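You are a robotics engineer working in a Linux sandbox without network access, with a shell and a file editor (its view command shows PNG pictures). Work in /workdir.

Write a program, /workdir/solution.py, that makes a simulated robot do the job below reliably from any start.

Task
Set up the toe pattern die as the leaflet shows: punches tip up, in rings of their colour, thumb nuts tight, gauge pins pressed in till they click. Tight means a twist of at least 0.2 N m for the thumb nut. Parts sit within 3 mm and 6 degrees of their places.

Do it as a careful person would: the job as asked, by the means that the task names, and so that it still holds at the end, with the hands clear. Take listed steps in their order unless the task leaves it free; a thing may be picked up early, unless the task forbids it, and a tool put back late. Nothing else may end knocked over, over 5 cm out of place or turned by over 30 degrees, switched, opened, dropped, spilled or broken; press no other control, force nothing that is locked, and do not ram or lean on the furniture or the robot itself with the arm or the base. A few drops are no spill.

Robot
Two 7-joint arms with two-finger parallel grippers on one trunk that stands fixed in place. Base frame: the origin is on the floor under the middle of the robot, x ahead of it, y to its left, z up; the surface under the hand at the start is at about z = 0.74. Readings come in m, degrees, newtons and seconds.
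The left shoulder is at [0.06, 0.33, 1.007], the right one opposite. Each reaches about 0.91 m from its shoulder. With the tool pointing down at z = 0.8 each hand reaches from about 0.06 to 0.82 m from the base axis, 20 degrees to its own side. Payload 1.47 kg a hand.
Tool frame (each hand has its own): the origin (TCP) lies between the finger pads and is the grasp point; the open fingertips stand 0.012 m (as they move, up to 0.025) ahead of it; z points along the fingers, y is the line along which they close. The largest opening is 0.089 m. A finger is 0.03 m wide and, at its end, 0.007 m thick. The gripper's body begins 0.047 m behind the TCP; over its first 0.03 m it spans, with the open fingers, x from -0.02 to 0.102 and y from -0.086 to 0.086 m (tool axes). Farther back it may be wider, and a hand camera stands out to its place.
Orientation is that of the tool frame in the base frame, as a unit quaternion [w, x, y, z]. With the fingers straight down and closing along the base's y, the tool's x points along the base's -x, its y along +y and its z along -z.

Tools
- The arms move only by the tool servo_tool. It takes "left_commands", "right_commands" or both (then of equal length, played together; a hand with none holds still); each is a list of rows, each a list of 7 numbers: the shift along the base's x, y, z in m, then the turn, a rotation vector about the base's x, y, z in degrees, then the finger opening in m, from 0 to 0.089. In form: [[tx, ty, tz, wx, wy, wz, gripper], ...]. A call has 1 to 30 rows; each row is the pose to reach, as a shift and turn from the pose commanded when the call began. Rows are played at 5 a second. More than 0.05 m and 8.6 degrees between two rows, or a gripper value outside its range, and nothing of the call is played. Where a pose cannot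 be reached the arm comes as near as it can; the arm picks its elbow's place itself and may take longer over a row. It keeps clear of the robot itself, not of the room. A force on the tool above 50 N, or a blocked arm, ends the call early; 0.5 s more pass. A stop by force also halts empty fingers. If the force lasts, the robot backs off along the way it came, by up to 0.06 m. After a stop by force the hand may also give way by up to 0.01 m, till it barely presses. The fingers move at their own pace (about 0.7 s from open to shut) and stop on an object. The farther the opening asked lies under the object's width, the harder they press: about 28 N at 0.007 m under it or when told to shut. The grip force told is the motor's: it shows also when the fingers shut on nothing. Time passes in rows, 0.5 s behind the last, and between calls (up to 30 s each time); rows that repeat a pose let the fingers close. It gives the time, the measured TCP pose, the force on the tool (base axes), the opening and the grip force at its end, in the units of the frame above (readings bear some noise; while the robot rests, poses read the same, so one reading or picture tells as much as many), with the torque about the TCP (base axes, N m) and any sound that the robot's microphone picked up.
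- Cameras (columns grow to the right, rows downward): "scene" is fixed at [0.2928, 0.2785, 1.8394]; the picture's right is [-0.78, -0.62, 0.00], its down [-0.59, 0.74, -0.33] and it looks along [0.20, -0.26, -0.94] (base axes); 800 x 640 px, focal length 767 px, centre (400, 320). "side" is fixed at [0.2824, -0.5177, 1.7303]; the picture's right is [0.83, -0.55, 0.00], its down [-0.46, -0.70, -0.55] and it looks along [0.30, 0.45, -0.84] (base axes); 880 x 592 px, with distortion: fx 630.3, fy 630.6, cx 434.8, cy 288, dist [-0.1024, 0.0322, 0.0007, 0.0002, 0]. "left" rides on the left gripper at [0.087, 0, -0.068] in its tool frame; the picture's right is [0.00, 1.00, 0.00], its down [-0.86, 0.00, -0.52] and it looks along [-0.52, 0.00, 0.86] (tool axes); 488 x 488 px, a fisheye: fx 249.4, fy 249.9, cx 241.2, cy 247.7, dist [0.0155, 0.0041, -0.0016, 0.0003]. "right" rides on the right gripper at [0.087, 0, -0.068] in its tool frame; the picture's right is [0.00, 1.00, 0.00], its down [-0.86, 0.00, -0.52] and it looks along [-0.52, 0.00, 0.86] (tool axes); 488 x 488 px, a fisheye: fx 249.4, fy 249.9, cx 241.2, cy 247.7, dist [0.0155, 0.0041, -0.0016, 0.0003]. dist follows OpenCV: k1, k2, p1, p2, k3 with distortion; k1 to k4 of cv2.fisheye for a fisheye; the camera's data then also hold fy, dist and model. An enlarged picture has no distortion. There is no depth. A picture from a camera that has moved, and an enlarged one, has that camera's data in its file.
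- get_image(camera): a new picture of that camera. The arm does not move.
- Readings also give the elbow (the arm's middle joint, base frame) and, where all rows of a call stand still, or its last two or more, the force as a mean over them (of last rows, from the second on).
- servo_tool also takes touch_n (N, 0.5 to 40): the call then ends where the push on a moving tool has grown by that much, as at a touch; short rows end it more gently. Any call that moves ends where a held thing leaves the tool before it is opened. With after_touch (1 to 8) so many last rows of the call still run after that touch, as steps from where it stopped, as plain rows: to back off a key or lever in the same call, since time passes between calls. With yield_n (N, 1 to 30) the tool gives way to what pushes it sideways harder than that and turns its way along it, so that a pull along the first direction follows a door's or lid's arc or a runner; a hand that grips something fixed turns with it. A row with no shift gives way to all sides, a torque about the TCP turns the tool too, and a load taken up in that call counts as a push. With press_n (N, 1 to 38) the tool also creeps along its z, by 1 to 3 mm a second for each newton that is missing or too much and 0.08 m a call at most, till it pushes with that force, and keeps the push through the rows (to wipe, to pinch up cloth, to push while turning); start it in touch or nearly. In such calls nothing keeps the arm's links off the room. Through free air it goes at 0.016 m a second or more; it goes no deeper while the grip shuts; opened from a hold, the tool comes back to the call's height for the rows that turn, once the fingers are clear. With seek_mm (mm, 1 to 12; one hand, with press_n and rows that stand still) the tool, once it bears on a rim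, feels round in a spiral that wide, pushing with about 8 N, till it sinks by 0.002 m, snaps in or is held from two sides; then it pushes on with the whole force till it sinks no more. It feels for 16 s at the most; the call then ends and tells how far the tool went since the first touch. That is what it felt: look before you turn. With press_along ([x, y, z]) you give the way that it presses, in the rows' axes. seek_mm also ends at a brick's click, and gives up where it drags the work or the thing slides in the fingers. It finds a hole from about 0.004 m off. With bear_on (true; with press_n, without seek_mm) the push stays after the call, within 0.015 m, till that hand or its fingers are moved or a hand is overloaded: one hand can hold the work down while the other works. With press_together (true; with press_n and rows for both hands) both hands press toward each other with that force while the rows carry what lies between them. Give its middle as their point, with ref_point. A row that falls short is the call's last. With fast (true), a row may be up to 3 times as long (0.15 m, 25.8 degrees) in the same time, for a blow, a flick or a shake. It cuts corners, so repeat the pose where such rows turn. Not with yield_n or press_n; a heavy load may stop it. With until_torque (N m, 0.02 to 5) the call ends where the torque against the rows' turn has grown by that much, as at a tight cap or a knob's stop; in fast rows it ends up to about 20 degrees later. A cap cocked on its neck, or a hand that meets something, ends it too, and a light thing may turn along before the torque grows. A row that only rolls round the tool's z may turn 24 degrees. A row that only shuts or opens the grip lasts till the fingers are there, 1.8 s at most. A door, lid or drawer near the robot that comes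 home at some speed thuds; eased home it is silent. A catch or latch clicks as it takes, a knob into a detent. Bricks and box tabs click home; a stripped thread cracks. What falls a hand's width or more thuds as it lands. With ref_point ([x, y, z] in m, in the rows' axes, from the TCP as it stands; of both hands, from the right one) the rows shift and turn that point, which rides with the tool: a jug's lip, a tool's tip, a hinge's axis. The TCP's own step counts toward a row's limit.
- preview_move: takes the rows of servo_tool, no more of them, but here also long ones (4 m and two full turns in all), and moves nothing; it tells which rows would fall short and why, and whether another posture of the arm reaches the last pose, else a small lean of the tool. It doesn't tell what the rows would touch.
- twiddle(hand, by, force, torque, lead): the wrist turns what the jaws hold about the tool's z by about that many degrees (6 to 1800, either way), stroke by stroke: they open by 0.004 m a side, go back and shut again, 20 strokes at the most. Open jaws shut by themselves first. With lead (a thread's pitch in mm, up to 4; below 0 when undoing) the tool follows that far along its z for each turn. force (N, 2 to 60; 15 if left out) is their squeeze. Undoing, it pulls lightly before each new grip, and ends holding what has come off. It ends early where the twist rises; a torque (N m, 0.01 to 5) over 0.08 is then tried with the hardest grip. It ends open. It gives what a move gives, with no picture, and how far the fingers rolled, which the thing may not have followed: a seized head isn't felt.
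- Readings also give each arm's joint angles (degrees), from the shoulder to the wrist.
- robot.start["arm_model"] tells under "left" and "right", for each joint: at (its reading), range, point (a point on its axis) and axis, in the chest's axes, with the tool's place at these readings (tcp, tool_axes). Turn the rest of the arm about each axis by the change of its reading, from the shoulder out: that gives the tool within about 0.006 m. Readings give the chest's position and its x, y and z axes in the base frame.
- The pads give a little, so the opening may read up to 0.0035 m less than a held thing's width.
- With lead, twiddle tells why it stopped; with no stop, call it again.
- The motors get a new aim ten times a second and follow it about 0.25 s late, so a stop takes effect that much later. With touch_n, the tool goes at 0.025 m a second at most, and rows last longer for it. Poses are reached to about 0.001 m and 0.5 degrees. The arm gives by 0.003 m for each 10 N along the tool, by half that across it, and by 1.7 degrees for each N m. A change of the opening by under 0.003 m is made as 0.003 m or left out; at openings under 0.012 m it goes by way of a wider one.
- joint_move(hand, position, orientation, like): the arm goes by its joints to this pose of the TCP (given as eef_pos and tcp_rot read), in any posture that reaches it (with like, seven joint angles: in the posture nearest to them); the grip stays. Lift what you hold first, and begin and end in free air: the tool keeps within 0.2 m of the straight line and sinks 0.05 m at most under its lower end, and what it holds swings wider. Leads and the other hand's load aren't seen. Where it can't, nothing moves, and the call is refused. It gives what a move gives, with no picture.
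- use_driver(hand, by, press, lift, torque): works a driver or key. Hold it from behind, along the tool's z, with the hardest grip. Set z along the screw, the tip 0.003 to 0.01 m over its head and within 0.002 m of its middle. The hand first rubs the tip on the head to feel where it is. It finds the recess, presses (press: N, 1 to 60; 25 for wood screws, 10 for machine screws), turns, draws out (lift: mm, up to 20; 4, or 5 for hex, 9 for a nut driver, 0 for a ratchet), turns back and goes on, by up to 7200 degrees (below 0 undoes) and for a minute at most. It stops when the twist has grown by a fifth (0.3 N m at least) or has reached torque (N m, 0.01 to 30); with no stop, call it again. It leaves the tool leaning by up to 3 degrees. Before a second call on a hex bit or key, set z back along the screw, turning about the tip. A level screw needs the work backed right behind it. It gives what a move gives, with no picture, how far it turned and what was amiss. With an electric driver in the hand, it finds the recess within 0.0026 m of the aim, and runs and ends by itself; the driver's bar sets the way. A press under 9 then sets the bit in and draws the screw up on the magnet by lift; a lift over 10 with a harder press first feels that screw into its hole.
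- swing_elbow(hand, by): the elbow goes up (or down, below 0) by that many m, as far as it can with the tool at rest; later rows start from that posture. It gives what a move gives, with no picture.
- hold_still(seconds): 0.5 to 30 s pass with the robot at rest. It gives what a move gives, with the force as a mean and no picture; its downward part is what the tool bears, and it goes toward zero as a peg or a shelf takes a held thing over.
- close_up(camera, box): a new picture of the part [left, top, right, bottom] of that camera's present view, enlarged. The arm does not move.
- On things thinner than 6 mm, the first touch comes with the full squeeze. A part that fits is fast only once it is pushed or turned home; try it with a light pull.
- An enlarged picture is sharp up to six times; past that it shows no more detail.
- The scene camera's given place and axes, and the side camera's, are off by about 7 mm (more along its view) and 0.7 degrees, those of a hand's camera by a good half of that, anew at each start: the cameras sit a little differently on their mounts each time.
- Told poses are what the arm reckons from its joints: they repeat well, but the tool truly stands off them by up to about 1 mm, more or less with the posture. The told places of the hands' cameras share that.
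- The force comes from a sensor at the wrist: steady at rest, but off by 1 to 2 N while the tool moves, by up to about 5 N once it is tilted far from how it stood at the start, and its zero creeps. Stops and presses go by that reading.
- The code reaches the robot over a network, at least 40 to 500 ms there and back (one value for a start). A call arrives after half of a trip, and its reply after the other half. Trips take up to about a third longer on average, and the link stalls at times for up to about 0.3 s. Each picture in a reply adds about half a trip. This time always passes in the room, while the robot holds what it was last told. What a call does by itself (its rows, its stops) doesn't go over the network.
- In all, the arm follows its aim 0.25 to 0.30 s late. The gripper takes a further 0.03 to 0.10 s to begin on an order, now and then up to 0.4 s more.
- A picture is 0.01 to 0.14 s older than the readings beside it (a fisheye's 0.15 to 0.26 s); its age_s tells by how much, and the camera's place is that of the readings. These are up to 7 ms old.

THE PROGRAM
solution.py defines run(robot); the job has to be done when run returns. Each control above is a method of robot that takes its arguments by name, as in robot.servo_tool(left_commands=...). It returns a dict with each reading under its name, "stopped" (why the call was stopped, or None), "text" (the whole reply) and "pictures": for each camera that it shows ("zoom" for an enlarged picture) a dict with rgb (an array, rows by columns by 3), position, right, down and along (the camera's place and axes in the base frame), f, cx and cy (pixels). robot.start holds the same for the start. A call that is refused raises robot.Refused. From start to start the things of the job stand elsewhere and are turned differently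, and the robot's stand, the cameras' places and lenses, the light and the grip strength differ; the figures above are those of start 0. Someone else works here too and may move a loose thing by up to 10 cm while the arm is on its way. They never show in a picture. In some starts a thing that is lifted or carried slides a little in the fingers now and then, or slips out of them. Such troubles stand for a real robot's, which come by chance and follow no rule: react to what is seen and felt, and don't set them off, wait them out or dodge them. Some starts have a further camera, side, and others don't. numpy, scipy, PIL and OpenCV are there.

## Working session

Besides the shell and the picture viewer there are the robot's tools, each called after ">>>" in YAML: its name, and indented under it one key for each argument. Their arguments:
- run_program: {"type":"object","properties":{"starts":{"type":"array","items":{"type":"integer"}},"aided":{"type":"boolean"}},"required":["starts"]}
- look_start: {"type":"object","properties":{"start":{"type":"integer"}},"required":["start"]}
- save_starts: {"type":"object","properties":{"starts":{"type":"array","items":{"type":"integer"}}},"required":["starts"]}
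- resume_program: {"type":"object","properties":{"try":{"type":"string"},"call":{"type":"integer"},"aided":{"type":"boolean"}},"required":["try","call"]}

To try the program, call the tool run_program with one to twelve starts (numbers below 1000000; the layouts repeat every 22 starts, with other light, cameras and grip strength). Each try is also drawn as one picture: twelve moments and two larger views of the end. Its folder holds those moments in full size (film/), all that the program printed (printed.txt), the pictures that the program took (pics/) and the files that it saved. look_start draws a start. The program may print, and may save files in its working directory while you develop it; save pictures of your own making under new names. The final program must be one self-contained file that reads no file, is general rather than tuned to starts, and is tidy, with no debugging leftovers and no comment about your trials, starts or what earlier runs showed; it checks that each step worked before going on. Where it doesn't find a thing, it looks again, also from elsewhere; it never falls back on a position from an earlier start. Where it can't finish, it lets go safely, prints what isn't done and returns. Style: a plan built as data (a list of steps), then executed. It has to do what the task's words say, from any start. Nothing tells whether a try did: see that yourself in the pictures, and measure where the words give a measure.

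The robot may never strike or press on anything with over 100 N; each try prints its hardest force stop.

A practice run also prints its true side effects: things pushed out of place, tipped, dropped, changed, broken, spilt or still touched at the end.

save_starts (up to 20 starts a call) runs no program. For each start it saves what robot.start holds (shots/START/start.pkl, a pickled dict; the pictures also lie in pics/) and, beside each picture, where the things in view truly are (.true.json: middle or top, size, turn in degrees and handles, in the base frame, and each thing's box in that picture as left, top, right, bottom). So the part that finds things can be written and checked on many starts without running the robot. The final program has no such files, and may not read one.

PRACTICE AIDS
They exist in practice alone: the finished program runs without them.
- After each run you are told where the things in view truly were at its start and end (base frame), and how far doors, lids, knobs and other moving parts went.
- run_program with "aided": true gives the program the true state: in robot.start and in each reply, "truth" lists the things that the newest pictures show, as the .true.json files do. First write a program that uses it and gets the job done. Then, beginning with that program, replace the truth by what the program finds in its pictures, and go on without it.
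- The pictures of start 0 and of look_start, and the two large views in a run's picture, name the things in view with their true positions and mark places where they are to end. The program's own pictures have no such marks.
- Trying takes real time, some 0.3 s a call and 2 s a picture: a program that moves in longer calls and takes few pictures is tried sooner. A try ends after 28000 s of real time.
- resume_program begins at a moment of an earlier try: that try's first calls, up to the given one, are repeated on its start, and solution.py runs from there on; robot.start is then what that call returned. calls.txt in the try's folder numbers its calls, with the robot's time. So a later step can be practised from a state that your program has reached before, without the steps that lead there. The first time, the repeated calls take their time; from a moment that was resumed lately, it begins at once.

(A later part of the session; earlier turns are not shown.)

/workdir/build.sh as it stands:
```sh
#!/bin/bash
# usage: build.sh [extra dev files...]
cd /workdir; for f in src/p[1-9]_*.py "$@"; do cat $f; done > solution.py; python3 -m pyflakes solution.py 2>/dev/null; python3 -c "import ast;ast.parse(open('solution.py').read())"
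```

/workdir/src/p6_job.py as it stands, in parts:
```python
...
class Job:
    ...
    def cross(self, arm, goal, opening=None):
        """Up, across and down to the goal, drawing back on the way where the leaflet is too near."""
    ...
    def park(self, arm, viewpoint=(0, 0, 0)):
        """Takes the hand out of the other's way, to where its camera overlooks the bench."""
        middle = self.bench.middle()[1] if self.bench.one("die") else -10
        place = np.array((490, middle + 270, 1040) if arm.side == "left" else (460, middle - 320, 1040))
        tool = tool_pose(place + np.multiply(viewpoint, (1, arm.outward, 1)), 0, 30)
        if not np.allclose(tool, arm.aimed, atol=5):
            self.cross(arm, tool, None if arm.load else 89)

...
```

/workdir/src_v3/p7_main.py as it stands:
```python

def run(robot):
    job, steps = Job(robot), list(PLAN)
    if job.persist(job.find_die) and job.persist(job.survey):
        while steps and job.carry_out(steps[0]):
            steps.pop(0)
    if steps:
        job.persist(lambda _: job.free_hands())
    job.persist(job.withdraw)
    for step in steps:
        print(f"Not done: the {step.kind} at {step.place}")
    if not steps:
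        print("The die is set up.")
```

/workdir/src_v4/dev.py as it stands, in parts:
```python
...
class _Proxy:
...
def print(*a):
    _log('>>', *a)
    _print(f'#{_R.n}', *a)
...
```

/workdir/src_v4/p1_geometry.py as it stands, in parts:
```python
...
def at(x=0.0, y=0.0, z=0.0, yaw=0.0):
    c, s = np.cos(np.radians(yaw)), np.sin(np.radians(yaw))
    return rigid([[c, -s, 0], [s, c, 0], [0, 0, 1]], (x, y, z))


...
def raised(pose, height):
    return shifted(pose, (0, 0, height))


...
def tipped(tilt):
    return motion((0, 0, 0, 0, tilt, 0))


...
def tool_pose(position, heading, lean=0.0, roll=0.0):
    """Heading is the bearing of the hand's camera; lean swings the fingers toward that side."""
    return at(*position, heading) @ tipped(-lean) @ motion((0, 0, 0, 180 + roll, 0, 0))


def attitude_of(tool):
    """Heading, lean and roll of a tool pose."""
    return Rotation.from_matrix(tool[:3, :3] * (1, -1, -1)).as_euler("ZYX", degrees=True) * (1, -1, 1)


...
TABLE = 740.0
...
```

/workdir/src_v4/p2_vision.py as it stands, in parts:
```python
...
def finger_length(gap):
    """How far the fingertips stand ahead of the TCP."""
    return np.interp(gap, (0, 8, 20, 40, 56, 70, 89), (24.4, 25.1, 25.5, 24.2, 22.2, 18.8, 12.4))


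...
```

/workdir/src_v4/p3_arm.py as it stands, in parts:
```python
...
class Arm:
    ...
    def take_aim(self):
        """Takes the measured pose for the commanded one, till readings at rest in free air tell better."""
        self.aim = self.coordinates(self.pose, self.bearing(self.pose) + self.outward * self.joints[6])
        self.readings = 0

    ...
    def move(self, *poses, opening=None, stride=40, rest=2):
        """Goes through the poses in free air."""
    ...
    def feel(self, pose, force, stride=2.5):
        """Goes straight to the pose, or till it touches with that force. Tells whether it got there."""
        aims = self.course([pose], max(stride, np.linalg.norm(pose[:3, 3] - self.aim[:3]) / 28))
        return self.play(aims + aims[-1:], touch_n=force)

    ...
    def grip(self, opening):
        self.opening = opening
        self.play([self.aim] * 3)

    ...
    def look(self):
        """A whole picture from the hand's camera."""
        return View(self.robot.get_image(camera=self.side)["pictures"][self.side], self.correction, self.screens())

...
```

```bash
cd /workdir; cat src/p6_job.py src/p7_main.py
```

```text
# ---------------------------------------------------------------- the job

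class Job:
    CRUISE = TABLE + 108
    VIEWPOINTS = [(0, 0, 0), (100, -90, -30), (-40, -130, 20), (110, 50, -20)]
    TAPS = [(0, 0), (-1, 0), (1, 0), (0, 1), (0, -1), (-2, 0), (2, 0)]
    ATTEMPTS = 12

    def __init__(self, robot):
        self.robot = robot
        self.arms = [Arm(robot, "left"), Arm(robot, "right")]
        self.bench, self.last = Bench(), None
        self.turns = cycle((10, -35, 45, -10))

    def planner(self):
        return Planner(self.bench, self.arms)

    # ---- getting about

    def lifted(self, arm, tool):
        """The tool pose, raised till the empty hand passes over everything on the bench."""
        lowest = apply(tool, hand_points(round(arm.gap))[0])[:, 2].min()
        return arm.drawn_in(raised(tool, max(0, self.CRUISE - lowest)))

    def skimming(self, arm, route):
        """The route at a finger's breadth over what lies under the hand and its load, which so has not far to fall."""
        ground = cv2.dilate(self.bench.relief(), np.ones((9, 9))) + 13
        load = apply(arm.hold, box_points(arm.load.shape.low, arm.load.shape.high, 6))
        points = np.vstack([hand_points(round(arm.gap))[0], load])
        heights = [pose[2, 3] + (ground[cell_of(apply(pose, points))] - apply(pose, points)[:, 2]).max() for pose in route]
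        return [arm.drawn_in(raised(pose, z - pose[2, 3])) for pose, z in zip(route, maximum_filter1d(heights, 3))]

    def cross(self, arm, goal, opening=None):
        """Up, across and down to the goal, drawing back on the way where the leaflet is too near."""
        gap, stride = arm.gap if opening is None else opening, 12 if arm.load else 45
        start, end = (arm.aimed, goal) if arm.load else (self.lifted(arm, arm.aimed), self.lifted(arm, goal))
        skip = [thing for thing in self.bench.things if thing.kind != "leaflet"]
        if not np.allclose(start, arm.aimed, atol=1):
            arm.move(start, stride=stride, rest=0)
        for back in (0, 50, 100, 150):
            middle = [shifted(start, (-back, 0, 0)), shifted(end, (-back, 0, 0))] if back else []
            route = arm.route([*middle, end], 0.8 * stride)
            if arm.load:
                route = self.skimming(arm, [start, *route])
            if min(self.bench.clearance(pose, gap, skip) for pose in route) > 0:
                break
        arm.mind_posture(route, self.bench.middle()[1] + Bench.LEFT_WALL - 30)
        arm.move(*route, goal, opening=opening, stride=stride)

    def park(self, arm, viewpoint=(0, 0, 0)):
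        """Takes the hand out of the other's way, to where its camera overlooks the bench."""
        middle = self.bench.middle()[1] if self.bench.one("die") else -10
        place = np.array((490, middle + 270, 1040) if arm.side == "left" else (460, middle - 320, 1040))
        tool = tool_pose(place + np.multiply(viewpoint, (1, arm.outward, 1)), 0, 30)
        if not np.allclose(tool, arm.aimed, atol=5):
            self.cross(arm, tool, None if arm.load else 89)

    def travel(self, arm, goal, opening=None):
        for other in self.arms:
            if other is not arm:
                self.park(other)
        self.cross(arm, goal, opening)

    def back_off(self, arm):
        """Takes the push off the hand, loosens empty fingers and draws the hand straight up."""
        if arm.force[2] > 10:
            arm.move(raised(arm.pose, 3), rest=0)
        if not arm.load:
            arm.grip(min(arm.gap + 5, 89))
        arm.unlock_elbow()
        if arm.pose[2, 3] < self.CRUISE + 25:
            arm.move(arm.drawn_in(raised(arm.aimed, LOOK_HEIGHT)), stride=10)

    # ---- looking

    def overlook(self, attempt):
        """Whole pictures of the bench from both hands; each attempt looks from elsewhere."""
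        for arm in self.arms:
            self.park(arm, self.VIEWPOINTS[attempt % len(self.VIEWPOINTS)])
        return [arm.look() for arm in self.arms]

    def look_round(self, place, size, turn):
        """Two enlarged pictures of a square of the bench round a place (x, y), from opposite sides."""
        spot, views = at(*place, TABLE), []
        arm = min(self.arms, key=lambda arm: apart(spot, at(*arm.shoulder)))
        headings = arm.bearing(spot) + turn + np.array([-90, 90])
        for heading in sorted(headings, key=lambda heading: abs(heading - arm.aim[3])):
            tool = arm.drawn_in(tool_pose((*place, TABLE + 160), heading))
            while self.bench.clearance(tool, 89, plenty=10) < 10:
                tool = shifted(tool, 0.05 * (arm.shoulder - tool[:3, 3]))
            self.travel(arm, tool, 89)
            views.append(arm.zoom(Slab(size, size, 55), spot, 0))
        return views

    def calibrate(self, arm):
        """Finds how the hand's camera truly sits, from views of the die with the wrist turned."""
        die = self.bench.one("die")
        bearing = arm.bearing(die.pose)
        above = arm.drawn_in(tool_pose(die.pose[:3, 3] + (-20, 0, 185), 0))[:3, 3]
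        poses = [tool_pose(above, bearing + turn) for turn in (-100, 0, 100)]
        views = []
        for tool in poses + [tool_pose(above + (-60, 0, 10), bearing, 20)]:
            self.travel(arm, tool, 89)
            views.append(arm.zoom(die.shape, die.pose, 22))
        correction, pose, good = calibration(views, die.shape, die.pose)
        if good < 3:
            raise Setback(f"the {arm.side} camera did not see the die well")
        arm.correction, die.pose, die.doubt = correction, levelled(pose, TABLE), 0.0

    def find_die(self, attempt):
        bench = self.bench
        bench.things = []
        bench.find_slab("die", "blue", [TABLE], self.overlook(attempt), True)
        if not bench.one("die"):
            raise Setback("the die is not in sight")
        for arm in self.arms:
            self.calibrate(arm)
        die = bench.one("die").pose
        bench.things += [Thing("stud", die @ STUD_LINE @ at(*place)) for place in STUDS]
        bench.things += [Thing("lug", die @ at(-7.5, y), 1) for y in (-138, 138)]

    def survey(self, attempt):
        """Finds anew the things laid out on the bench, and looks from elsewhere while something is missing."""
        bench = self.bench
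        bench.forget([thing for thing in bench.loose("block", *HANDLING) if not thing.astray])
        for viewpoint in range(attempt, attempt + 3):
            views = self.overlook(viewpoint)
            bench.find_leaflet(views)
            if not bench.one("block"):
                bench.find_slab("block", "wood", [TABLE], views, bench.free_cells("die", "rack"))
            bench.find_plates(views)
            bench.find_rings(self.arms, views)
            if not bench.lacks("leaflet", "block", *PLATES, *LYING_LOOSE):
                break
        block, arm = bench.one("block"), self.arms[1]
        if block:
            self.travel(arm, arm.drawn_in(block.pose @ tool_pose((5, 0, 150), 0)), 89)
            bench.stock_block(arm)

    def search(self, kind, places):
        """Looks for a lost part round the places in turn, and at each lead from two more sides. Tells whether it is found."""
        bench, length = self.bench, np.ptp([SHAPES[kind].low, SHAPES[kind].high], axis=0).max()
        for place in places:
            turn = next(self.turns)
            for lead in bench.leads(kind, self.look_round(place, 125 + 0.7 * length, turn), place):
                views = self.look_round(lead.centre[:2], 15 + length, turn - np.copysign(50, turn))
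                for score, thing in bench.sightings(kind, views, both_ends(lead))[:1]:
                    if score > 0.24:
                        bench.things.append(thing)
                        return True
        return False

    def examine(self, arm, thing, kinds, doubts, *searches):
        """Measures a part as the best fitting of the kinds, from other sides too where need be."""
        here, centre, self.last = arm.aimed, at(*thing.centre), thing
        for turn in (0, 40, -40):
            if turn:
                self.travel(arm, self.lifted(arm, centre @ at(yaw=turn) @ inverse(centre) @ here))
            view = self.bench.close_view(arm, thing, 6 + max(searches[0][:3]))
            fits = {kind: fit([view], SHAPES[kind], thing.pose, doubts, *searches) for kind in kinds}
            kind = max(fits, key=lambda kind: fits[kind].support)
            if fits[kind].support > 0.55 or thing.astray and clarity(view, SHAPES[kind], fits[kind].pose) > 0.25:
                thing.kind, thing.pose, thing.doubt = kind, fits[kind].pose, 0.3
                return
        self.bench.dismiss(thing)
        raise Setback(f"the {thing.kind} is not where it should be")

    # ---- taking a part

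    def take(self, grasp):
        """Looks closely at the part and grips it. Tells whether it did; it doesn't where the look calls for a new choice."""
        bench, (_, arm, thing, grip, opening) = self.bench, grasp
        kind, expected, lying = thing.kind, thing.pose, stance_of(thing.pose) == LYING
        self.travel(arm, raised(expected @ grip.tool, LOOK_HEIGHT), open_gap(grip.gap))
        if bench.in_block(thing):
            bench.follow_block(arm)
            self.examine(arm, thing, RINGS if kind in RINGS else [kind], (1, 1, 0.3, 0.5, 0.5, 0), (3.5, 3.5, 0, 0, 0, 0))
            bench.holes.add(min(SLOTS, key=lambda slot: apart(bench.one("block").pose @ at(*slot), thing.pose)))
        else:
            turn, span = 4 if kind in PLATES else 9 * lying, 5 if thing.astray else 11
            self.examine(arm, thing, [kind], (5, 5, 0.3, 0.2 * (not lying), 0.2, turn), (span, span, 0, 0, 0, turn))
        if thing.kind != kind or apart(thing.pose, expected) > 5:
            return False
        tool = thing.pose @ grip.tool
        bench.tried.append(tool)
        arm.move(raised(tool, LOOK_HEIGHT), raised(tool, 22), opening=opening, rest=0)
        # A thin part on its side is only held where the fingers come right down to what it lies on.
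        flat = lying and kind in RINGS
        if not arm.feel(raised(tool, -2.5 * flat), 5, stride=2.5 if flat else 5):
            if arm.pose[2, 3] - tool[2, 3] > 1.5:
                raise Setback(f"the fingers met something beside the {kind}")
            arm.move(raised(arm.aimed, 0.6), rest=0)
        arm.grip(0)
        if abs(arm.gap + 1 - grip.gap) > 3:
            bench.dismiss(thing)
            raise Setback(f"the fingers missed the {kind}")
        arm.load, arm.hold, thing.step = thing, inverse(arm.pose) @ thing.pose, None
        arm.hold[1, 3] -= apply(arm.hold, (0, 0, thing.shape.height / 2))[1]
        bench.forget([thing])
        arm.move(raised(arm.aimed, 22), stride=8, rest=0)
        return True

    # ---- putting it down

    def measure_load(self, arm):
        """Finds how the part lies in the fingers."""
        thing = arm.load
        if thing.kind in PLATES:
            turn, thing.pose = np.eye(4), arm.pose @ arm.hold
            found = self.bench.measure(arm, thing, (1, 3, 2, 3, 0.7, 0.7), (0, 6, 6, 6, 0, 0), (2, 0, 0, 0, 0, 1))
        else:
            turn = at(yaw=np.degrees(np.arctan2(arm.hold[1, 0], -arm.hold[1, 1])))
            thing.pose = arm.pose @ arm.hold @ turn
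            found = self.bench.measure(arm, thing, (0.7, 1, 2.5, 1, 4, 0), (0, 2.5, 12, 0, 0, 0), (0, 0, 0, 2, 14, 0))
        if found.support > 0.55:
            # One view tells depth poorly, so a part that has not clearly slid keeps its height.
            pose, ray = found.pose, found.pose[:3, 3] - arm.eye[:3, 3]
            slide = pose[2, 3] - thing.pose[2, 3]
            if thing.kind in STANDING_IN_BLOCK and abs(slide) < 2:
                pose = shifted(pose, -ray * slide / ray[2])
            arm.hold = inverse(arm.pose) @ pose @ inverse(turn)

    def sight(self, arm, goal, pose):
        """Where a pose that belongs to the goal lies, going by a look at the goal's guide from the hand."""
        if not goal.guide:
            return pose
        self.bench.things.append(arm.load)
        found = self.bench.measure(arm, goal.guide, (2, 2, 0.5, 0.2, 0.2, 1), (2.5, 2.5, 0, 0, 0, 0))
        self.bench.forget([arm.load])
        return found.pose @ inverse(goal.guide.pose) @ pose if found.support > 0.5 else pose

    def let_down(self, arm, goal, target, drop):
        """Lowers the part to drop over the target, tapping round for the way in. Tells whether it got deep enough."""
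        def tool(height, offset):
            return shifted(target, apply(at(yaw=heading_of(arm.pose)), (*offset, height))) @ inverse(arm.hold)

        if not arm.feel(tool(goal.mouth + 4, (0, 0)), 6, stride=5):
            raise Setback(f"something is in the way of the {arm.load.kind}")
        for offset in self.TAPS:
            arm.move(tool(goal.mouth + 3, offset), stride=10)
            arm.feel(tool(drop, offset), 5)
            if (arm.pose @ arm.hold)[2, 3] - target[2, 3] < goal.drop + 1.5 or not goal.guide:
                return True
        return False

    def put(self, arm, goal):
        """Sets the held part on the goal, lets go and sees that it rests there."""
        thing, lying = arm.load, stance_of(goal.poses[0]) == LYING
        for _ in range(3):
            setting = self.planner().setting(arm, thing, arm.hold, arm.gap, goal)
            if not setting:
                raise Setback(f"the hand has no room to set the {thing.kind} down")
            self.bench.tried.append(setting.pose @ inverse(arm.hold))
            self.travel(arm, raised(setting.pose, goal.mouth + HOVER) @ inverse(arm.hold))
            if not lying:
                self.measure_load(arm)
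            target = self.sight(arm, goal, setting.pose)
            if self.let_down(arm, goal, target, setting.drop):
                break
        else:
            raise Setback(f"the {thing.kind} does not go in")
        push = HANDLING[thing.kind].push if goal.step else 0
        thing.fast = push > 0 and arm.push(arm.hold[:3, 3], target[:3, 3] + (0, 0, setting.drop - 2), push)
        arm.load, thing.pose, thing.astray = None, goal.poses[0] if lying else setting.pose, not goal.guide
        arm.grip(release_gap(arm.gap))
        arm.move(arm.drawn_in(raised(arm.aimed, LOOK_HEIGHT)))
        self.bench.things.append(thing)
        if goal.guide:
            self.confirm(arm, thing, setting.pose, goal.mouth, goal.mouth if push else 2)

    def confirm(self, arm, thing, pose, leeway, slack=2):
        """Sees that the part is at the pose. It is sought up to leeway higher, and passes up to slack."""
        thing.pose, plate = pose, thing.kind in PLATES
        self.examine(arm, thing, [thing.kind], (0.7, 0.7, 4, 1, 1, 0.7 * plate), (2, 2, min(leeway, 14), 0, 0, 0))
        if thing.pose[2, 3] - pose[2, 3] > slack:
            thing.astray = True
            raise Setback(f"the {thing.kind} stands too high")
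        thing.pose, thing.doubt = pose, 0.0

    # ---- the steps

    def seat(self, step, height):
        return self.bench.one("die").pose @ STUD_LINE @ at(*step.place, height)

    def bring(self, step):
        """Brings a part to rest at the step's place, one that has gone astray before any other. Gives the part."""
        bench, handling = self.bench, HANDLING[step.kind]
        rest = self.seat(step, handling.rest)
        goal = Goal(turned_round(step.kind, rest), handling.drop - handling.rest, handling.mouth - handling.rest,
                    bench.one(handling.guide), step)
        for _ in range(12):
            things = bench.loose(step.kind)
            if not things:
                self.last = Thing(step.kind, rest)
                raise Setback(f"no {step.kind} is in sight")
            for thing in things:
                sunk = thing.pose[2, 3] - rest[2, 3] < (goal.mouth if handling.push else 2)
                if sunk and apart(thing.pose, rest) < 2 and tilt_of(thing.pose) < 4:
                    thing.pose, thing.doubt = levelled(rest, thing.pose[2, 3]), 0.0
                    return thing
            grasp, place = self.planner().move([thing for thing in things if thing.astray] or things, goal)
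            if self.take(grasp):
                self.put(grasp.arm, place)
                if place is goal:
                    return grasp.thing
        raise Setback(f"the {step.kind} could not be brought to its place")

    def stand_over(self, thing, depth, gap):
        """Brings the best placed hand over a part on the die, and gives the arm and the tool's pose at the part."""
        arm, tool = best_approach(self.arms, thing, depth, gap)
        self.travel(arm, arm.drawn_in(raised(tool, LOOK_HEIGHT)), open_gap(thing.shape.width))
        expected, top = thing.pose, (0, 0, thing.shape.height)
        self.examine(arm, thing, [thing.kind], (0.7, 0.7, 4, 1, 1, 0), (2, 2, 11, 0, 0, 0))
        return arm, shifted(tool, apply(thing.pose, top) - apply(expected, top))

    def screw_tight(self, nut, seat):
        arm, tool = self.stand_over(nut, 13, nut.shape.width)
        arm.move(raised(tool, 16))
        if not arm.feel(tool, 5):
            raise Setback("the fingers met something beside the thumb nut")
        if not any(arm.screw(1800, TWIST) >= TIGHT for _ in range(6)):
            raise Setback("the thumb nut does not come tight")
        arm.move(arm.drawn_in(raised(arm.aimed, LOOK_HEIGHT)))
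        self.confirm(arm, nut, seat, 9)

    def press_home(self, pin, seat):
        """Pushes on the head of a pin that has not yet clicked, with shut fingers."""
        arm, tool = self.stand_over(pin, 0, 0)
        head, proud = apply(pin.pose, (0, 0, pin.shape.height)), pin.pose[2, 3] - seat[2, 3]
        arm.move(raised(tool, 10), opening=0, rest=4)
        clicked = arm.push(apply(inverse(tool), head), head - (0, 0, proud + 5), 34)
        arm.move(arm.drawn_in(raised(arm.aimed, LOOK_HEIGHT)))
        self.confirm(arm, pin, seat, 11)
        if not clicked and proud > 1:
            raise Setback("the gauge pin did not click")

    def do(self, step):
        thing = next((thing for thing in self.bench.things if thing.step is step), None) or self.bring(step)
        thing.step, thing.astray = step, False
        if step.finish and not thing.fast:
            getattr(self, step.finish)(thing, self.seat(step, HANDLING[step.kind].seat))
        thing.fast = True

    def steps_left(self):
        return [step for step in PLAN if not any(thing.step is step and thing.fast for thing in self.bench.things)]

    # ---- setbacks

    def free_hands(self):
        """Draws the hands back and puts down what they hold."""
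        for arm in sorted(self.arms, key=lambda arm: arm.pose[2, 3]):
            self.back_off(arm)
            if arm.load:
                planner = self.planner()
                goals = [goal for goal in planner.stands(arm.load) + planner.beds(arm.load)
                         if planner.setting(arm, arm.load, arm.hold, arm.gap, goal)]
                if not goals:
                    raise Setback(f"there is no place to put the {arm.load.kind} down")
                self.put(arm, goals[0])

    def take_stock(self, attempt):
        """Surveys the bench anew. A lost part is sought where it was last before that, and farther and farther round after."""
        lost = self.last if self.last and self.bench.lacks(self.last.kind) else None
        if not (lost and self.search(lost.kind, [lost.centre[:2]])):
            self.survey(attempt)
            if lost and self.bench.lacks(lost.kind) and not self.search(lost.kind, self.bench.beat(lost.centre[:2])):
                raise Impasse(f"the {lost.kind} cannot be found")

    def persist(self, action):
        """Runs action(attempt) till it meets no setback."""
        for attempt in range(self.ATTEMPTS):
            try:
                if attempt:
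                    self.free_hands()
                return action(attempt)
            except (Setback, self.robot.Refused) as setback:
                print("Setback:", setback)
        raise Impasse("new attempts do not help")

    def carry_out(self, step):
        def action(attempt):
            if attempt:
                self.take_stock(attempt - 1)
            self.do(step)

        self.bench.tried = []
        self.persist(action)

    def withdraw(self, attempt):
        """Parks the hands. A part for which no better place turns up is lowered till it touches, and let go."""
        for arm in self.arms:
            if arm.load:
                arm.feel(raised(arm.aimed, -130), 5)
                arm.load = None
                arm.grip(release_gap(arm.gap))
        for arm in sorted(self.arms, key=lambda arm: arm.pose[2, 3]):
            self.park(arm)


def run(robot):
    job = Job(robot)
    try:
        job.persist(job.find_die)
        job.persist(job.survey)
        while job.steps_left():
            job.carry_out(job.steps_left()[0])
    except Impasse as impasse:
        print("Giving up:", impasse)
        with suppress(Impasse):
            job.persist(lambda _: job.free_hands())
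    with suppress(Impasse):
        job.persist(job.withdraw)
    for step in job.steps_left():
        print(f"Not done: the {step.kind} at {step.place}")
    if not job.steps_left():
        print("The die is set up.")
```

```bash
cd /workdir; cat src/dev.py src/devrun.py tmp/dropexp.py; cat tmp/ds.py tmp/v2.py; cat tmp/world.py
```

```text
# ================================================================ development harness
import pickle as _pickle, time as _time, os as _os, traceback as _tb

class _Proxy:
    def __init__(s, robot, n=0):
        s._r, s.n, s.start, s.Refused = robot, n, robot.start, robot.Refused
        s.t = robot.start.get('time', 0); s.truth = robot.start.get('truth')
    def __getattr__(s, name):
        f = getattr(s._r, name)
        def call(**kw):
            t = _time.time()
            r = f(**kw); s.n += 1; s.t = r.get('time', s.t); s.truth = r.get('truth') or s.truth
            h = 'left' if ('left_commands' in kw or kw.get('hand') == 'left' or kw.get('camera') == 'left') else 'right'
            opts = {k: v for k, v in kw.items() if not k.endswith('_commands')}
            if name in ('close_up', 'get_image'):
                _log(f'  #{s.n} {name} {opts}')
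            else:
                extra = [l for l in r['text'].split('\n') if l.strip() and not l.startswith(('left_', 'right_', 'chest', 'time', 'left joints', 'right joints'))]
                rows = kw.get(h + '_commands', [])
                _log(f"  #{s.n} t{s.t:.0f} {name[:5]} {h[0]} {len(rows)} {opts or ''} p{np.round(np.array(r[h+'_eef_pos'])*1e3,1).tolist()} g{r[h+'_finger_gap']*1e3:.1f} F{r[h+'_wrist_force']} j{[int(v) for v in r[h+'_joint angles']]} ey{r[h+'_elbow'][1]:.2f} {extra or ''}")
            return r
        return call

_LOG = open('log.txt', 'w')
def _log(*a):
    _LOG.write(' '.join(str(x) for x in a) + '\n'); _LOG.flush()
_print = print
def print(*a):
    _log('>>', *a)
    _print(f'#{_R.n}', *a)
_R = None
def _p6(M):
    return np.round(np.r_[M[:3, 3], Rotation.from_matrix(M[:3, :3]).as_rotvec(degrees=True)], 2).tolist()
_fit, _nfit = fit, [0]
_QUIET = [False]
def fit(views, shape, guess, doubts, *searches):
    out = _fit(views, shape, guess, doubts, *searches); view = views[0]
    if _QUIET[0]: return out
    name = next((k for k, v in SHAPES.items() if v is shape), '?'); _nfit[0] += 1
    tag = f"f{_R.n:04d}_{_nfit[0]:03d}_{name.replace(' ', '_')}"
    _log(f'    {tag} sup {out.support:.2f}/{out.shown} at {np.round(out.pose[:3,3],2).tolist()} yaw {yaw_of(out.pose):.2f} d {_p6(inverse(guess) @ out.pose)}')
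    im = np.ascontiguousarray(view.picture['rgb'][..., ::-1])
    for P, c in ((guess, (255, 128, 0)), (out.pose, (0, 0, 255))):
        pts, _ = shown_outline(view, shape, P)
        if len(pts):
            for u in view.project(apply(P, pts)):
                cv2.circle(im, (int(u[0] * 16), int(u[1] * 16)), 12, c, -1, cv2.LINE_AA, 4)
    cv2.imwrite(tag + '.jpg', im, [cv2.IMWRITE_JPEG_QUALITY, 85])
    pic = dict(view.picture); pic['rgb'] = cv2.imencode('.jpg', np.ascontiguousarray(pic['rgb']), [cv2.IMWRITE_JPEG_QUALITY, 97, cv2.IMWRITE_JPEG_SAMPLING_FACTOR, cv2.IMWRITE_JPEG_SAMPLING_FACTOR_444])[1]
    _pickle.dump(dict(pic=pic, corr=inverse(view.told) @ view.pose, screens=view.screens, kind=name, guess=guess, doubts=doubts, searches=searches, out=tuple(out)), open(tag + '.pkl', 'wb'))
    return out
_move = Arm.move
def _move2(self, *a, **k):
    try:
        return _move(self, *a, **k)
    finally:
        _log('      aim err', np.round(self.coordinates(self.pose, self.aim[3]) - self.aim, 1).tolist())
Arm.move = _move2

_choose = Planner.move
def _choose2(self, things, goal):
    t = _time.process_time()
    g, p = _choose(self, things, goal)
    _log(f'  -- choose {g.thing.kind} at {np.round(g.thing.pose[:3,3],1).tolist()} {g.arm.side} att {np.round(attitude_of(g.thing.pose @ g.grip.tool)).tolist()} gap {g.grip.gap:.0f}/{g.opening:.0f} cost {g.cost:.1f} {"" if p is goal else "STOPOVER " + str((np.round(p.poses[0][:3,3]).tolist(), stance_of(p.poses[0])))} cpu {_time.process_time()-t:.1f}')
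    return g, p
Planner.move = _choose2
_setting = Job.let_down
def _let_down(self, arm, goal, target, drop):
    _log(f'  -- let_down target {np.round(target[:3,3],2).tolist()} drop {drop:.1f} att {np.round(attitude_of(target @ inverse(arm.hold)),1).tolist()} hold {_p6(arm.hold)}')
    return _setting(self, arm, goal, target, drop)
Job.let_down = _let_down
_survey = Job.survey
def _survey2(self, attempt):
    try:
        return _survey(self, attempt)
    finally:
        for t in self.bench.things:
            _log(f'      {t.kind} {np.round(t.pose[:3,3],1).tolist()} yaw {yaw_of(t.pose):.1f} {"placed" if t.step else ""}')
Job.survey = _survey2

def _plain(o, memo):
    if id(o) in memo: return ('@ref', id(o))
    if isinstance(o, (Job, Arm, Bench, Thing, Linkage)):
        memo[id(o)] = 1
        return ('@obj', id(o), type(o).__name__, {k: _plain(v, memo) for k, v in vars(o).items() if k not in ('robot', 'turns')})
    if isinstance(o, Step): return ('@step', PLAN.index(o))
    if isinstance(o, list): return [_plain(v, memo) for v in o]
    return o
def _build(o, memo, robot):
    if isinstance(o, tuple) and o and isinstance(o[0], str):
        if o[0] == '@ref': return memo[o[1]]
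        if o[0] == '@step': return PLAN[o[1]]
        if o[0] == '@obj':
            x = memo[o[1]] = object.__new__(globals()[o[2]])
            for k, v in o[3].items(): setattr(x, k, _build(v, memo, robot))
            if o[2] in ('Arm', 'Job'): x.robot = robot
            return x
    if isinstance(o, list): return [_build(v, memo, robot) for v in o]
    return o
def _save(job, k):
    _pickle.dump((_R.n, _plain(job, {})), open(f'state{k}.pkl', 'wb'))
    _log(f'==== state {k} at call {_R.n}, real {_time.time()-_T0:.0f} s, cpu {_time.process_time():.0f} s')
_T0 = _time.time()
_play = Arm.play
_look_round = Job.look_round
def _look2(self, place, size, turn):
    _R.truth = []
    views = _look_round(self, place, size, turn); out = []
    for k, v in enumerate(views):
        pic = dict(v.picture); pic['rgb'] = cv2.imencode('.png', np.ascontiguousarray(pic['rgb']))[1]
        out.append(dict(pic=pic, corr=inverse(v.told) @ v.pose, screens=v.screens))
    _pickle.dump(dict(views=out, kind=self.last.kind, place=place, size=size, things=[(t.kind, t.pose, t.doubt, bool(t.step)) for t in self.bench.things], truth=_R.truth), open(f'look{_R.n:04d}.pkl', 'wb'))
    return views
Job.look_round = _look2
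_sightings = Bench.sightings
def _sightings2(self, kind, views, guesses):
    _QUIET[0] = True
    try: out = _sightings(self, kind, views, guesses)
    finally: _QUIET[0] = False
    ims = [np.ascontiguousarray(v.picture['rgb'][..., ::-1]) for v in views]
    for k, (score, t) in enumerate(out[:3]):
        _log(f'  -- sighting {kind} {score:.2f} at {np.round(t.centre, 1).tolist()} tilt {tilt_of(t.pose):.0f} yaw {yaw_of(t.pose):.0f}')
        for im, v in zip(ims, views):
            pts = shown_outline(v, t.shape, t.pose)[0]
            if len(pts) and k == 0:
                for u in v.project(apply(t.pose, pts))[::2]: cv2.circle(im, (int(u[0] * 16), int(u[1] * 16)), 12, (0, 0, 255), -1, cv2.LINE_AA, 4)
    cv2.imwrite(f's{_R.n:04d}.jpg', np.hstack([cv2.resize(im, (488, 488)) for im in ims]))
    return out
Bench.sightings = _sightings2
_search = Job.search
def _search2(self, kind, places):
    ok = _search(self, kind, places)
    if ok:
        t = self.bench.things[-1]; print('found', kind, np.round(t.centre).tolist(), 'tilt', round(tilt_of(t.pose))); _save(self, f'f{_R.n}')
    return ok
Job.search = _search2
def run(robot):
    global _R
    _R = robot = _Proxy(robot)
    try:
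        try:
            if RESUME:
                robot.n, st = _pickle.load(open(f'/workdir/runs/{RESUME[0]}/state{RESUME[1]}.pkl', 'rb'))
                job = _build(st, {}, robot); job.turns = cycle((10, -35, 45, -10))
            else:
                job = Job(robot); job.persist(job.find_die); job.persist(job.survey)
            while job.steps_left() and PLAN.index(job.steps_left()[0]) < STOP:
                _save(job, f'{PLAN.index(job.steps_left()[0]):02d}')
                job.carry_out(job.steps_left()[0])
        except Impasse as e:
            print('Giving up:', e)
            with suppress(Impasse): job.persist(lambda _: job.free_hands())
        with suppress(Impasse): job.persist(job.withdraw)
        print(f'ENDED at step {PLAN.index(job.steps_left()[0])}' if job.steps_left() else 'DONE', f't={robot.t:.0f}')
    except Exception:
        print(_tb.format_exc()[-700:])

_rng = np.random.default_rng()
_dropped = set()
_put = Job.put
def _put2(self, arm, goal):
    k = PLAN.index(self.steps_left()[0])
    arm.fuse = None
    if k not in _dropped and _rng.random() < PDROP.get(arm.load.kind, 0.4):
        arm.fuse = _rng.random()
    _dropped.add(k)
    return _put(self, arm, goal)
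Job.put = _put2
_move3 = Arm.move
def _move4(self, *poses, **k):
    if self.load and getattr(self, 'fuse', None) is not None and len(poses) > 3:
        aims = self.course(poses, 16); aims += aims[-1:] * 4
        n = int(self.fuse * (len(aims) - 2)); self.fuse = None
        aims = aims[:n + 2]
        while len(aims) > 20:
            self.play(aims[:12]); aims = aims[12:]; n -= 12
        start, back = self.aim, self.aimed[:3, :3].T
        rows = [[*(aim[:3] - start[:3]) / 1000, *Rotation.from_matrix(pose_of(aim)[:3, :3] @ back).as_rotvec(degrees=True), 0 if i < n else min(89, self.gap + 7) / 1000] for i, aim in enumerate(aims)]
        self.read(self.robot.servo_tool(**{self.side + "_commands": np.array(rows).tolist()}))
        self.take_aim(); self.opening = self.gap
        thing, self.load = self.load, None
        thing.pose = self.pose @ self.hold
        raise Setback(f"FORCED drop of the {thing.kind} at {np.round(thing.pose[:3, 3]).tolist()}")
    return _move3(self, *poses, **k)
Arm.move = _move4
import sys,pickle,glob; sys.path.insert(0,'.')
from lib_dev import *
exec(''.join(open(f).read() for f in sorted(glob.glob('src/p[1-9]*.py'))))
def unpack(vs):
    out=[]
    for v in vs:
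        p=dict(v['pic']); p['rgb']=cv2.imdecode(p['rgb'],1); out.append(View(p,v['corr'],v['screens']))
    return out
def loadds(f):
    d=pickle.load(open(f,'rb')); d['views']=unpack(d['views']); d['near']=unpack(d['near']); b=Bench()
    for k,pose,doubt,placed in d['things']:
        t=Thing(k,pose,doubt); t.step=PLAN[0] if placed else None; b.things.append(t)
    d['bench']=b; d['f']=f; t=d['t2']; d['c']=np.array(t['centre'])*1e3; d['tag']=f[-17:-13]+'/'+f[-8:-4]
    d['pose']=at(*d['c'],t['yaw'])@tipped(t['tilt'])@at(z=-SHAPES[d['kind']].height/2)
    return d
FILES=sorted(glob.glob('runs/027_start*/look*.pkl'))
def crop(v,p,r=45,size=200,pose=None,shape=None):
    c=v.project(np.array([p]))[0]; s=r/v.pixel_size(p)
    M=np.array([[size/2/s,0,size/2-c[0]*size/2/s],[0,size/2/s,size/2-c[1]*size/2/s]])
    im=cv2.warpAffine(np.ascontiguousarray(v.picture['rgb'][...,::-1]),M,(size,size),flags=cv2.INTER_AREA)
    if pose is not None:
        u=v.project(apply(pose,[(0,0,-8),(0,0,shape.height+8)]))@M[:,:2].T+M[:,2]
        for q,col in zip(u,((255,0,0),(0,0,255))): cv2.circle(im,tuple(int(x) for x in q),2,col,-1)
    return im
def loadfit(f):
    d=pickle.load(open(f,'rb')); p=dict(d['pic']); p['rgb']=cv2.imdecode(p['rgb'],1)
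    return View(p,d['corr'],d['screens']),d
exec(open('tmp/ds.py').read())
import time
from multiprocessing import Pool
L=pickle.load(open('tmp/labels2.pkl','rb'))
def err(p,T):
    a,b=apply(p,(0,0,20)),apply(T,(0,0,20)); return np.linalg.norm(a-b), np.degrees(np.arccos(np.clip(abs(p[:3,2]@T[:3,2]),0,1)))
def fix_bench(d):
    # put earlier strays at their true places
    b=d['bench']; run=d['f'].split('/')[1]
    tr=[(t['name'],np.array(t['centre'])*1e3,t) for t in d['truth'] if 'punch' in t['name'] and 'holder' not in t['name']]
    b.forget([t for t in b.all(*RINGS)])
    for name,c,t in tr:
        if np.linalg.norm(c-d['c'])<3: continue
        th=Thing(name,at(*c,t['yaw']+90)@tipped(t['tilt'] if t['tilt']<3 or t['tilt']>60 else 0)@at(z=-20),0.5); b.things.append(th)
def box_edges(shape):
    lo,hi=shape.low,shape.high; out=[]
    for ax in range(3):
        o=[k for k in range(3) if k!=ax]
        for a,bb in product((lo,hi),(lo,hi)):
            p=np.zeros((2,3)); p[:,ax]=lo[ax],hi[ax]; p[:,o[0]]=a[o[0]]; p[:,o[1]]=bb[o[1]]
            out.append(np.linspace(*p,2+int(hi[ax]-lo[ax])))
    return np.vstack(out)
def mask_known(view,b,width=1.5):
    m=np.ones(view.rgb.shape[:2],np.uint8); px=view.pixel_size(np.r_[view.pose[:2,3]+view.pose[:2,2]*200,TABLE])
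    for t in b.things:
        if isinstance(t.shape,Slab): pts=apply(t.pose,box_edges(t.shape)); pts=pts[view.sees(pts)]; r=width
        elif isinstance(t.shape,Turned): pts=apply(t.pose,surface_points(t.kind)[::3]); r=0.8
        else: continue
        if len(pts)==0: continue
        for u in view.project(pts):
            if abs(u).max()<1e4: cv2.circle(m,(int(u[0]+.5),int(u[1]+.5)),int(r/px+.5),0,-1)
    return m
def streaks(shape,eye,fr=(-0.55,0,0.55)):
    away=max(np.hypot(eye[0],eye[1]),1e-6); toward=np.array([eye[0],eye[1],0])/away; across=np.cross((0,0,1),toward); out=[]
    for (z,r),(rise,flare) in zip(shape.corners[1:],shape.sides[1:]):
        if rise>1.5:
            for s in fr:
                o=np.sqrt(1-s*s)*toward+s*across
                out.append(line(r*o+(0,0,z),(r+flare)*o+(0,0,z+rise),3+int(rise/2)))
    return joined(out)
def al(view,pose,pts,tan):
    seen=view.sees(apply(pose,pts))
    if seen.sum()<3: return 0.0
    px,n=view.trace(apply(pose,pts[seen]),tan[seen]@pose[:3,:3].T); return alignment(view.grain,px,n).mean()
def feats(view,shape,pose):
    eye=apply(inverse(pose),view.pose[:3,3]); P,Tn=shape.outline(eye); S,St=streaks(shape,eye)
    long=abs(Tn[:,2])>0.7
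    f={}
    f['cl']=clarity(view,shape,pose)
    f['in0']=al(view,pose,S[S[:,2]<16],St[S[:,2]<16]); k=(S[:,2]>=16)&(S[:,2]<33); f['in1']=al(view,pose,S[k],St[k])
    k=~long&(P[:,2]<5); f['foot']=al(view,pose,P[k],Tn[k])
    k=(P[:,2]>33); f['tip']=al(view,pose,P[k],Tn[k])
    k=long&(P[:,2]<33); f['side']=al(view,pose,P[k],Tn[k])
    E,Et=streaks(shape,eye,(-1,-.5,0,.5,1)); k=(E[:,2]<11)
    f['e0']=al(view,pose,E[k]-(0,0,15),Et[k]); f['e1']=al(view,pose,E[k]+(0,0,43),Et[k])
    return f
def one(f):
    d=loadds(f); fix_bench(d); b=d['bench']; T=L[f]; kind=d['kind']; place=d['place']; sh=SHAPES[kind]
    if kind!='small punch' or abs(d['c'][:2]-place).max()>SEARCH: return None
    relief=b.relief()
    guesses=[pose for way in ways_to_rest(kind) for pose in likely_poses(SHAPES[kind],way,d['views'],place,relief)]
    S=b.sightings(kind,d['views'],guesses+[T]); views=[b.screened(v,None) for v in d['views']]; out=[]
    mviews=[b.screened(v,None) for v in d['views']]
    for v in mviews: v.grain=v.grain*mask_known(v,b)[...,None]
    for s,t in S:
        e=err(t.pose,T); F=[[feats(v,sh,t.pose) for v in vs] for vs in (views,mviews)]
        out.append(dict(tag=d['tag'],pose=t.pose,e=e,lying=stance_of(t.pose)==LYING,F=F,tilt=d['t2']['tilt']))
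    near=[b.screened(v,None) for v in d['near']]
    for P in both_ends(Thing(kind,T)):
        out.append(dict(tag=d['tag'],near=[feats(v,sh,settled(sh,near,P)) for v in near],right=P is T,tilt=d['t2']['tilt']))
    return out
if __name__=='__main__':
    with Pool(2) as p: R=[r for r in p.map(one,FILES) if r]
    pickle.dump(R,open('tmp/v2.pkl','wb'))
import sys,pickle,json,glob,time; sys.path.insert(0,'.')
exec(''.join(open(f).read() for f in sorted(glob.glob('src/p[1-9]*.py'))))
import time as _time, pickle as _pickle
_s=open('src/devrun.py').read(); exec(_s[:_s.index('def _save')])
EXTRA={5:[('punch holder',at(661,337,760,21)),('thumb nut',at(514.6,-281,740))],17:[('thumb nut',at(741,-496,740))]}
def world(run,k='00'):
    n,st=pickle.load(open(glob.glob(f'runs/{run}/state{k}.pkl')[0],'rb')); job=_build(st,{},None)
    if run.startswith('017'): job.bench.things+=[Thing(a,b,1.5) for a,b in EXTRA.get(int(run.split('start')[1]),[])]
    b=job.bench; b.tried=[]; b.mirages=[]
    for t in b.things: t.astray=getattr(t,'astray',False); t.fast=getattr(t,'fast',False)
    return job
def goal_of(job,step):
    h=HANDLING[step.kind]
    return Goal(turned_round(step.kind, job.seat(step, h.rest)), h.drop - h.rest, h.mouth - h.rest, job.bench.one(h.guide), step)
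def plan(job,step):
    b=job.bench; out=[]; goal=goal_of(job,step)
    for _ in range(7):
        things=b.loose(step.kind)
        try: g,pl=job.planner().move([t for t in things if t.astray] or things,goal)
        except Setback:
            return out+['NONE'],None
        st=job.planner().setting(g.arm,g.thing,inverse(g.grip.tool),g.grip.gap,pl); th=g.thing
        a=attitude_of(th.pose@g.grip.tool)[1]; c=attitude_of(st.pose@g.grip.tool)[1]
        out.append(f"{th.kind[:2]}{g.arm.side[0].upper()}{a:.0f}>{c:.0f}/{st.drop:.0f}"+('E' if g.grip.gap!=th.shape.width else '')+('n' if g.opening<open_gap(g.grip.gap) else '')+(f"({g.cost:.0f})" if g.cost>20 else '')+('' if pl is goal else '[bed]' if stance_of(pl.poses[0]) else '[hole]' if pl.guide else '[stand]'))
        if b.in_block(th): b.holes.add(min(SLOTS, key=lambda slot: apart(b.one("block").pose @ at(*slot), th.pose)))
        th.pose,th.step,th.astray,th.doubt=pl.poses[0],pl.step,not pl.guide,0
        if pl is goal: return out,th
    return out+['LOOP'],None
if __name__=='__main__':
    for run in sys.argv[1:]:
        t=time.time(); job=world(run); print(run,' '.join(' '.join(plan(job,s)[0]) for s in PLAN),f'{time.time()-t:.0f}s',flush=True)
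```

```bash
cd /workdir; cat > tmp/probe_ho.py <<'EOF'

def run(robot):
    global _R
    _R = robot = _Proxy(robot)
    job = Job(robot)
    for arm in job.arms:
        arm.move(raised(arm.aimed, 0))
    for giver, taker in (job.arms, job.arms[::-1]):
        for spot, tilt, rel, skew in (((500, 0), 55, 0, 0), ((560, -60), 50, -15, 0), ((430, 80), 50, 0, 0)):
            try:
                for arm in job.arms: job.park(arm)
                yaw = 90 * taker.outward
                P = at(*spot, TABLE + 35, yaw) @ tipped(tilt)
                A = P @ tipped(-90) @ tool_pose((0, 0, -2.7), 180, 0) @ at(z=-finger_length(8))
                B = P @ tool_pose((0, 0, 23), 180, rel) @ at(z=-finger_length(8))
                print(giver.side, spot, 'A', np.round(attitude_of(A)), 'B', np.round(attitude_of(B)))
                job.cross(giver, A, 8)
                job.cross(taker, B @ at(z=-50), 20)
                print('  before', np.round(taker.pose[:3, 3] - taker.aim[:3], 1), giver.joints.round(), taker.joints.round())
                ok = taker.feel(B, 5)
                print('  at', ok, np.round(taker.pose[:3, 3] - B[:3, 3], 1), taker.force, giver.force)
                taker.grip(8)
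                print('  shut', taker.gap, np.round(taker.pose[:3, 3] - B[:3, 3], 1))
                robot.get_image(camera='scene'); taker.look()
                giver.grip(16)
                taker.move(B @ at(z=-40))
                print('  out', np.round(taker.pose[:3, 3] - taker.aim[:3], 1))
            except (Setback, robot.Refused) as e:
                print('  FAIL', e)
                for arm in job.arms: arm.take_aim(); arm.move(arm.aimed @ at(z=-40))
    for arm in job.arms: job.park(arm)
    print([a.joints.round() for a in job.arms])
EOF
./build.sh src/dev.py tmp/probe_ho.py
```

```text
(no output)
```

>>> run_program:
  starts: [0]

```text
start 0: the program ran to its end; ended at 237 s after 97 calls; force stops 0; side effects: none; picture: runs/028_start0/film.png
truly, at the start (base frame, m): backing plate middle [0.619, 0.324, 0.762], turned -63.0 degrees; punch holder middle [0.699, 0.365, 0.769], turned -63.0 degrees; stripper plate middle [0.539, 0.283, 0.763], turned -63.0 degrees; large punch middle [0.57, -0.307, 0.765], turned -90.0 degrees; medium punch middle [0.53, -0.227, 0.765], turned -90.0 degrees; medium punch middle [0.57, -0.347, 0.765], turned -90.0 degrees; medium punch middle [0.61, -0.267, 0.765], turned -90.0 degrees; medium punch middle [0.53, -0.387, 0.765], turned -90.0 degrees; small punch middle [0.53, -0.267, 0.765], turned -90.0 degrees; small punch middle [0.53, -0.307, 0.765], turned -90.0 degrees; small punch middle [0.53, -0.347, 0.765], turned -90.0 degrees; small punch middle [0.57, -0.227, 0.765], turned -90.0 degrees; small punch middle [0.57, -0.267, 0.765], turned -90.0 degrees; small punch middle [0.57, -0.387, 0.765], turned -90.0 degrees; urethane spring middle [0.72, 0.017, 0.748], turned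 61.0 degrees; urethane spring middle [0.685, -0.157, 0.748], turned 120.0 degrees
truly, at the end (base frame, m): backing plate middle [0.619, 0.324, 0.762], turned -63.0 degrees; punch holder middle [0.699, 0.365, 0.769], turned -63.0 degrees; stripper plate middle [0.539, 0.283, 0.763], turned -63.0 degrees; large punch middle [0.57, -0.307, 0.765], turned -90.0 degrees; medium punch middle [0.53, -0.227, 0.765], turned -90.0 degrees; medium punch middle [0.57, -0.347, 0.765], turned -90.0 degrees; medium punch middle [0.61, -0.267, 0.765], turned -90.0 degrees; medium punch middle [0.53, -0.387, 0.765], turned -90.0 degrees; small punch middle [0.53, -0.267, 0.765], turned -90.0 degrees; small punch middle [0.53, -0.307, 0.765], turned -90.0 degrees; small punch middle [0.53, -0.347, 0.765], turned -90.0 degrees; small punch middle [0.57, -0.227, 0.765], turned -90.0 degrees; small punch middle [0.57, -0.267, 0.765], turned -90.0 degrees; small punch middle [0.57, -0.387, 0.765], turned -90.0 degrees; urethane spring middle [0.72, 0.017, 0.748], turned 61.0 degrees; urethane spring middle [0.685, -0.157, 0.748], turned 120.0 degrees
#10 left (500, 0) A [ 90. -35.  -0.] B [90. 55.  0.]
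#18   before [ 0.3 -0.  -0. ] [-11.  30.  42. 125.  37.  20.  80.] [   9.   20.    3.  127.   77.   54. -139.]
#19   at True [ 0.5 -0.2 -0.1] [ 0.3 -0.4  0.1] [-0.8 -0.2  0.3]
#20   shut 8.8 [ 0.   0.2 -0.1]
#24   out [ 0.2  0.1 -0. ]
#28 left (560, -60) A [ 90. -40.  -0.] B [90. 35. -0.]
#30   before [-0.3 -0.3 -0.3] [ -6.  44.  41. 108.  27.  21.  88.] [  -0.   20.   13.  118.   45.   44. -111.]
#31   at True [-0.1 -0.3  0.2] [ 0.2 -0.3  0.1] [-0.7  0.  -0.2]
#32   shut 7.6 [-0.4 -0.2  0.1]
#36   out [0.  0.1 0.2]
#40 left (430, 80) A [ 90. -40.  -0.] B [90. 50.  0.]
#42   before [ 0.  -0.  -0.3] [-12.  14.  34. 141.  70.  32.  47.] [  27.   12.    2.  135.   87.   42. -134.]
#43   at True [ 0.3  0.4 -0.2] [ 0.3 -0.6  0. ] [-0.8 -0.3 -0.2]
#44   shut 7.6 [ 0.4  0.2 -0.2]
#48   out [ 0.2 -0.2 -0. ]
#52 right (500, 0) A [-90. -35.   0.] B [-90.  55.   0.]
#56   before [0.  0.1 0.4] [-25.  39.  55. 127.   8.  15. 102.] [   1.   20.   11.  128.   76.   52. -139.]
#57   at True [ 0.  -0.4 -0.3] [-1.1  0.4 -0.1] [ 0.2 -0.4  0.1]
#58   shut 8.8 [-0.1 -0.3 -0.3]
#62   out [ 0.  -0.1 -0.3]
#70 right (560, -60) A [-90. -40.  -0.] B [-90.  35.   0.]
#72   before [-0.3  0.  -0.7] [  8.  30.  10. 114.  58.  40.  58.] [ -6.  30.  36. 112.  29.  32. -90.]
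#73   at True [ 0.1 -0.3  0.1] [-0.6  0.2 -0.2] [ 0.4 -0.6 -0.4]
#74   shut 7.1000000000000005 [ 0.  -0.3  0.1]
#78   out [0.1 0.  0.3]
#82 right (430, 80) A [-90. -40.  -0.] B [-90.  50.   0.]
#87   before [-0.1 -0.2 -0. ] [ 19.  24.  24. 126.  77.  20.  57.] [ -61.   12.   67.  145.   62.   45. -136.]
#88   at True [ 0.  -0.3  0.4] [-0.9 -0.1  0.1] [ 0.5 -0.5 -0.6]
#89   shut 8.8 [ 0.1 -0.2  0.4]
#93   out [-0.1  0.4 -0.2]
#97 [array([-64., -63.,  55., 138.,  63.,  65., -35.]), array([ 12., -38., -11., 149., -12.,  39.,   9.])]
```

```bash
cd /workdir; ls runs/028_start0/pics | head -30; python3 - <<'EOF'
import cv2,glob,numpy as np
fs=sorted(glob.glob('runs/028_start0/pics/*.png'))
sc=[f for f in fs if 'scene' in f][1:3]; ha=[f for f in fs if 'scene' not in f and 'side' not in f and not '/000' in f][:2]
ims=[cv2.resize(cv2.imread(f),(610,488)) for f in sc]; im2=[cv2.resize(cv2.imread(f),(610,610)) for f in ha]
cv2.imwrite('tmp/m.png',np.vstack([np.hstack(ims),np.hstack(im2)]))
EOF
```

```text
000_left.json
000_left.png
000_right.json
000_right.png
000_scene.json
000_scene.png
000_side.json
000_side.png
028_scene.json
028_scene.png
029_right.json
029_right.png
044_scene.json
044_scene.png
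045_right.json
045_right.png
059_scene.json
059_scene.png
060_right.json
060_right.png
076_scene.json
076_scene.png
077_left.json
077_left.png
095_scene.json
095_scene.png
096_left.json
096_left.png
112_scene.json
112_scene.png
```

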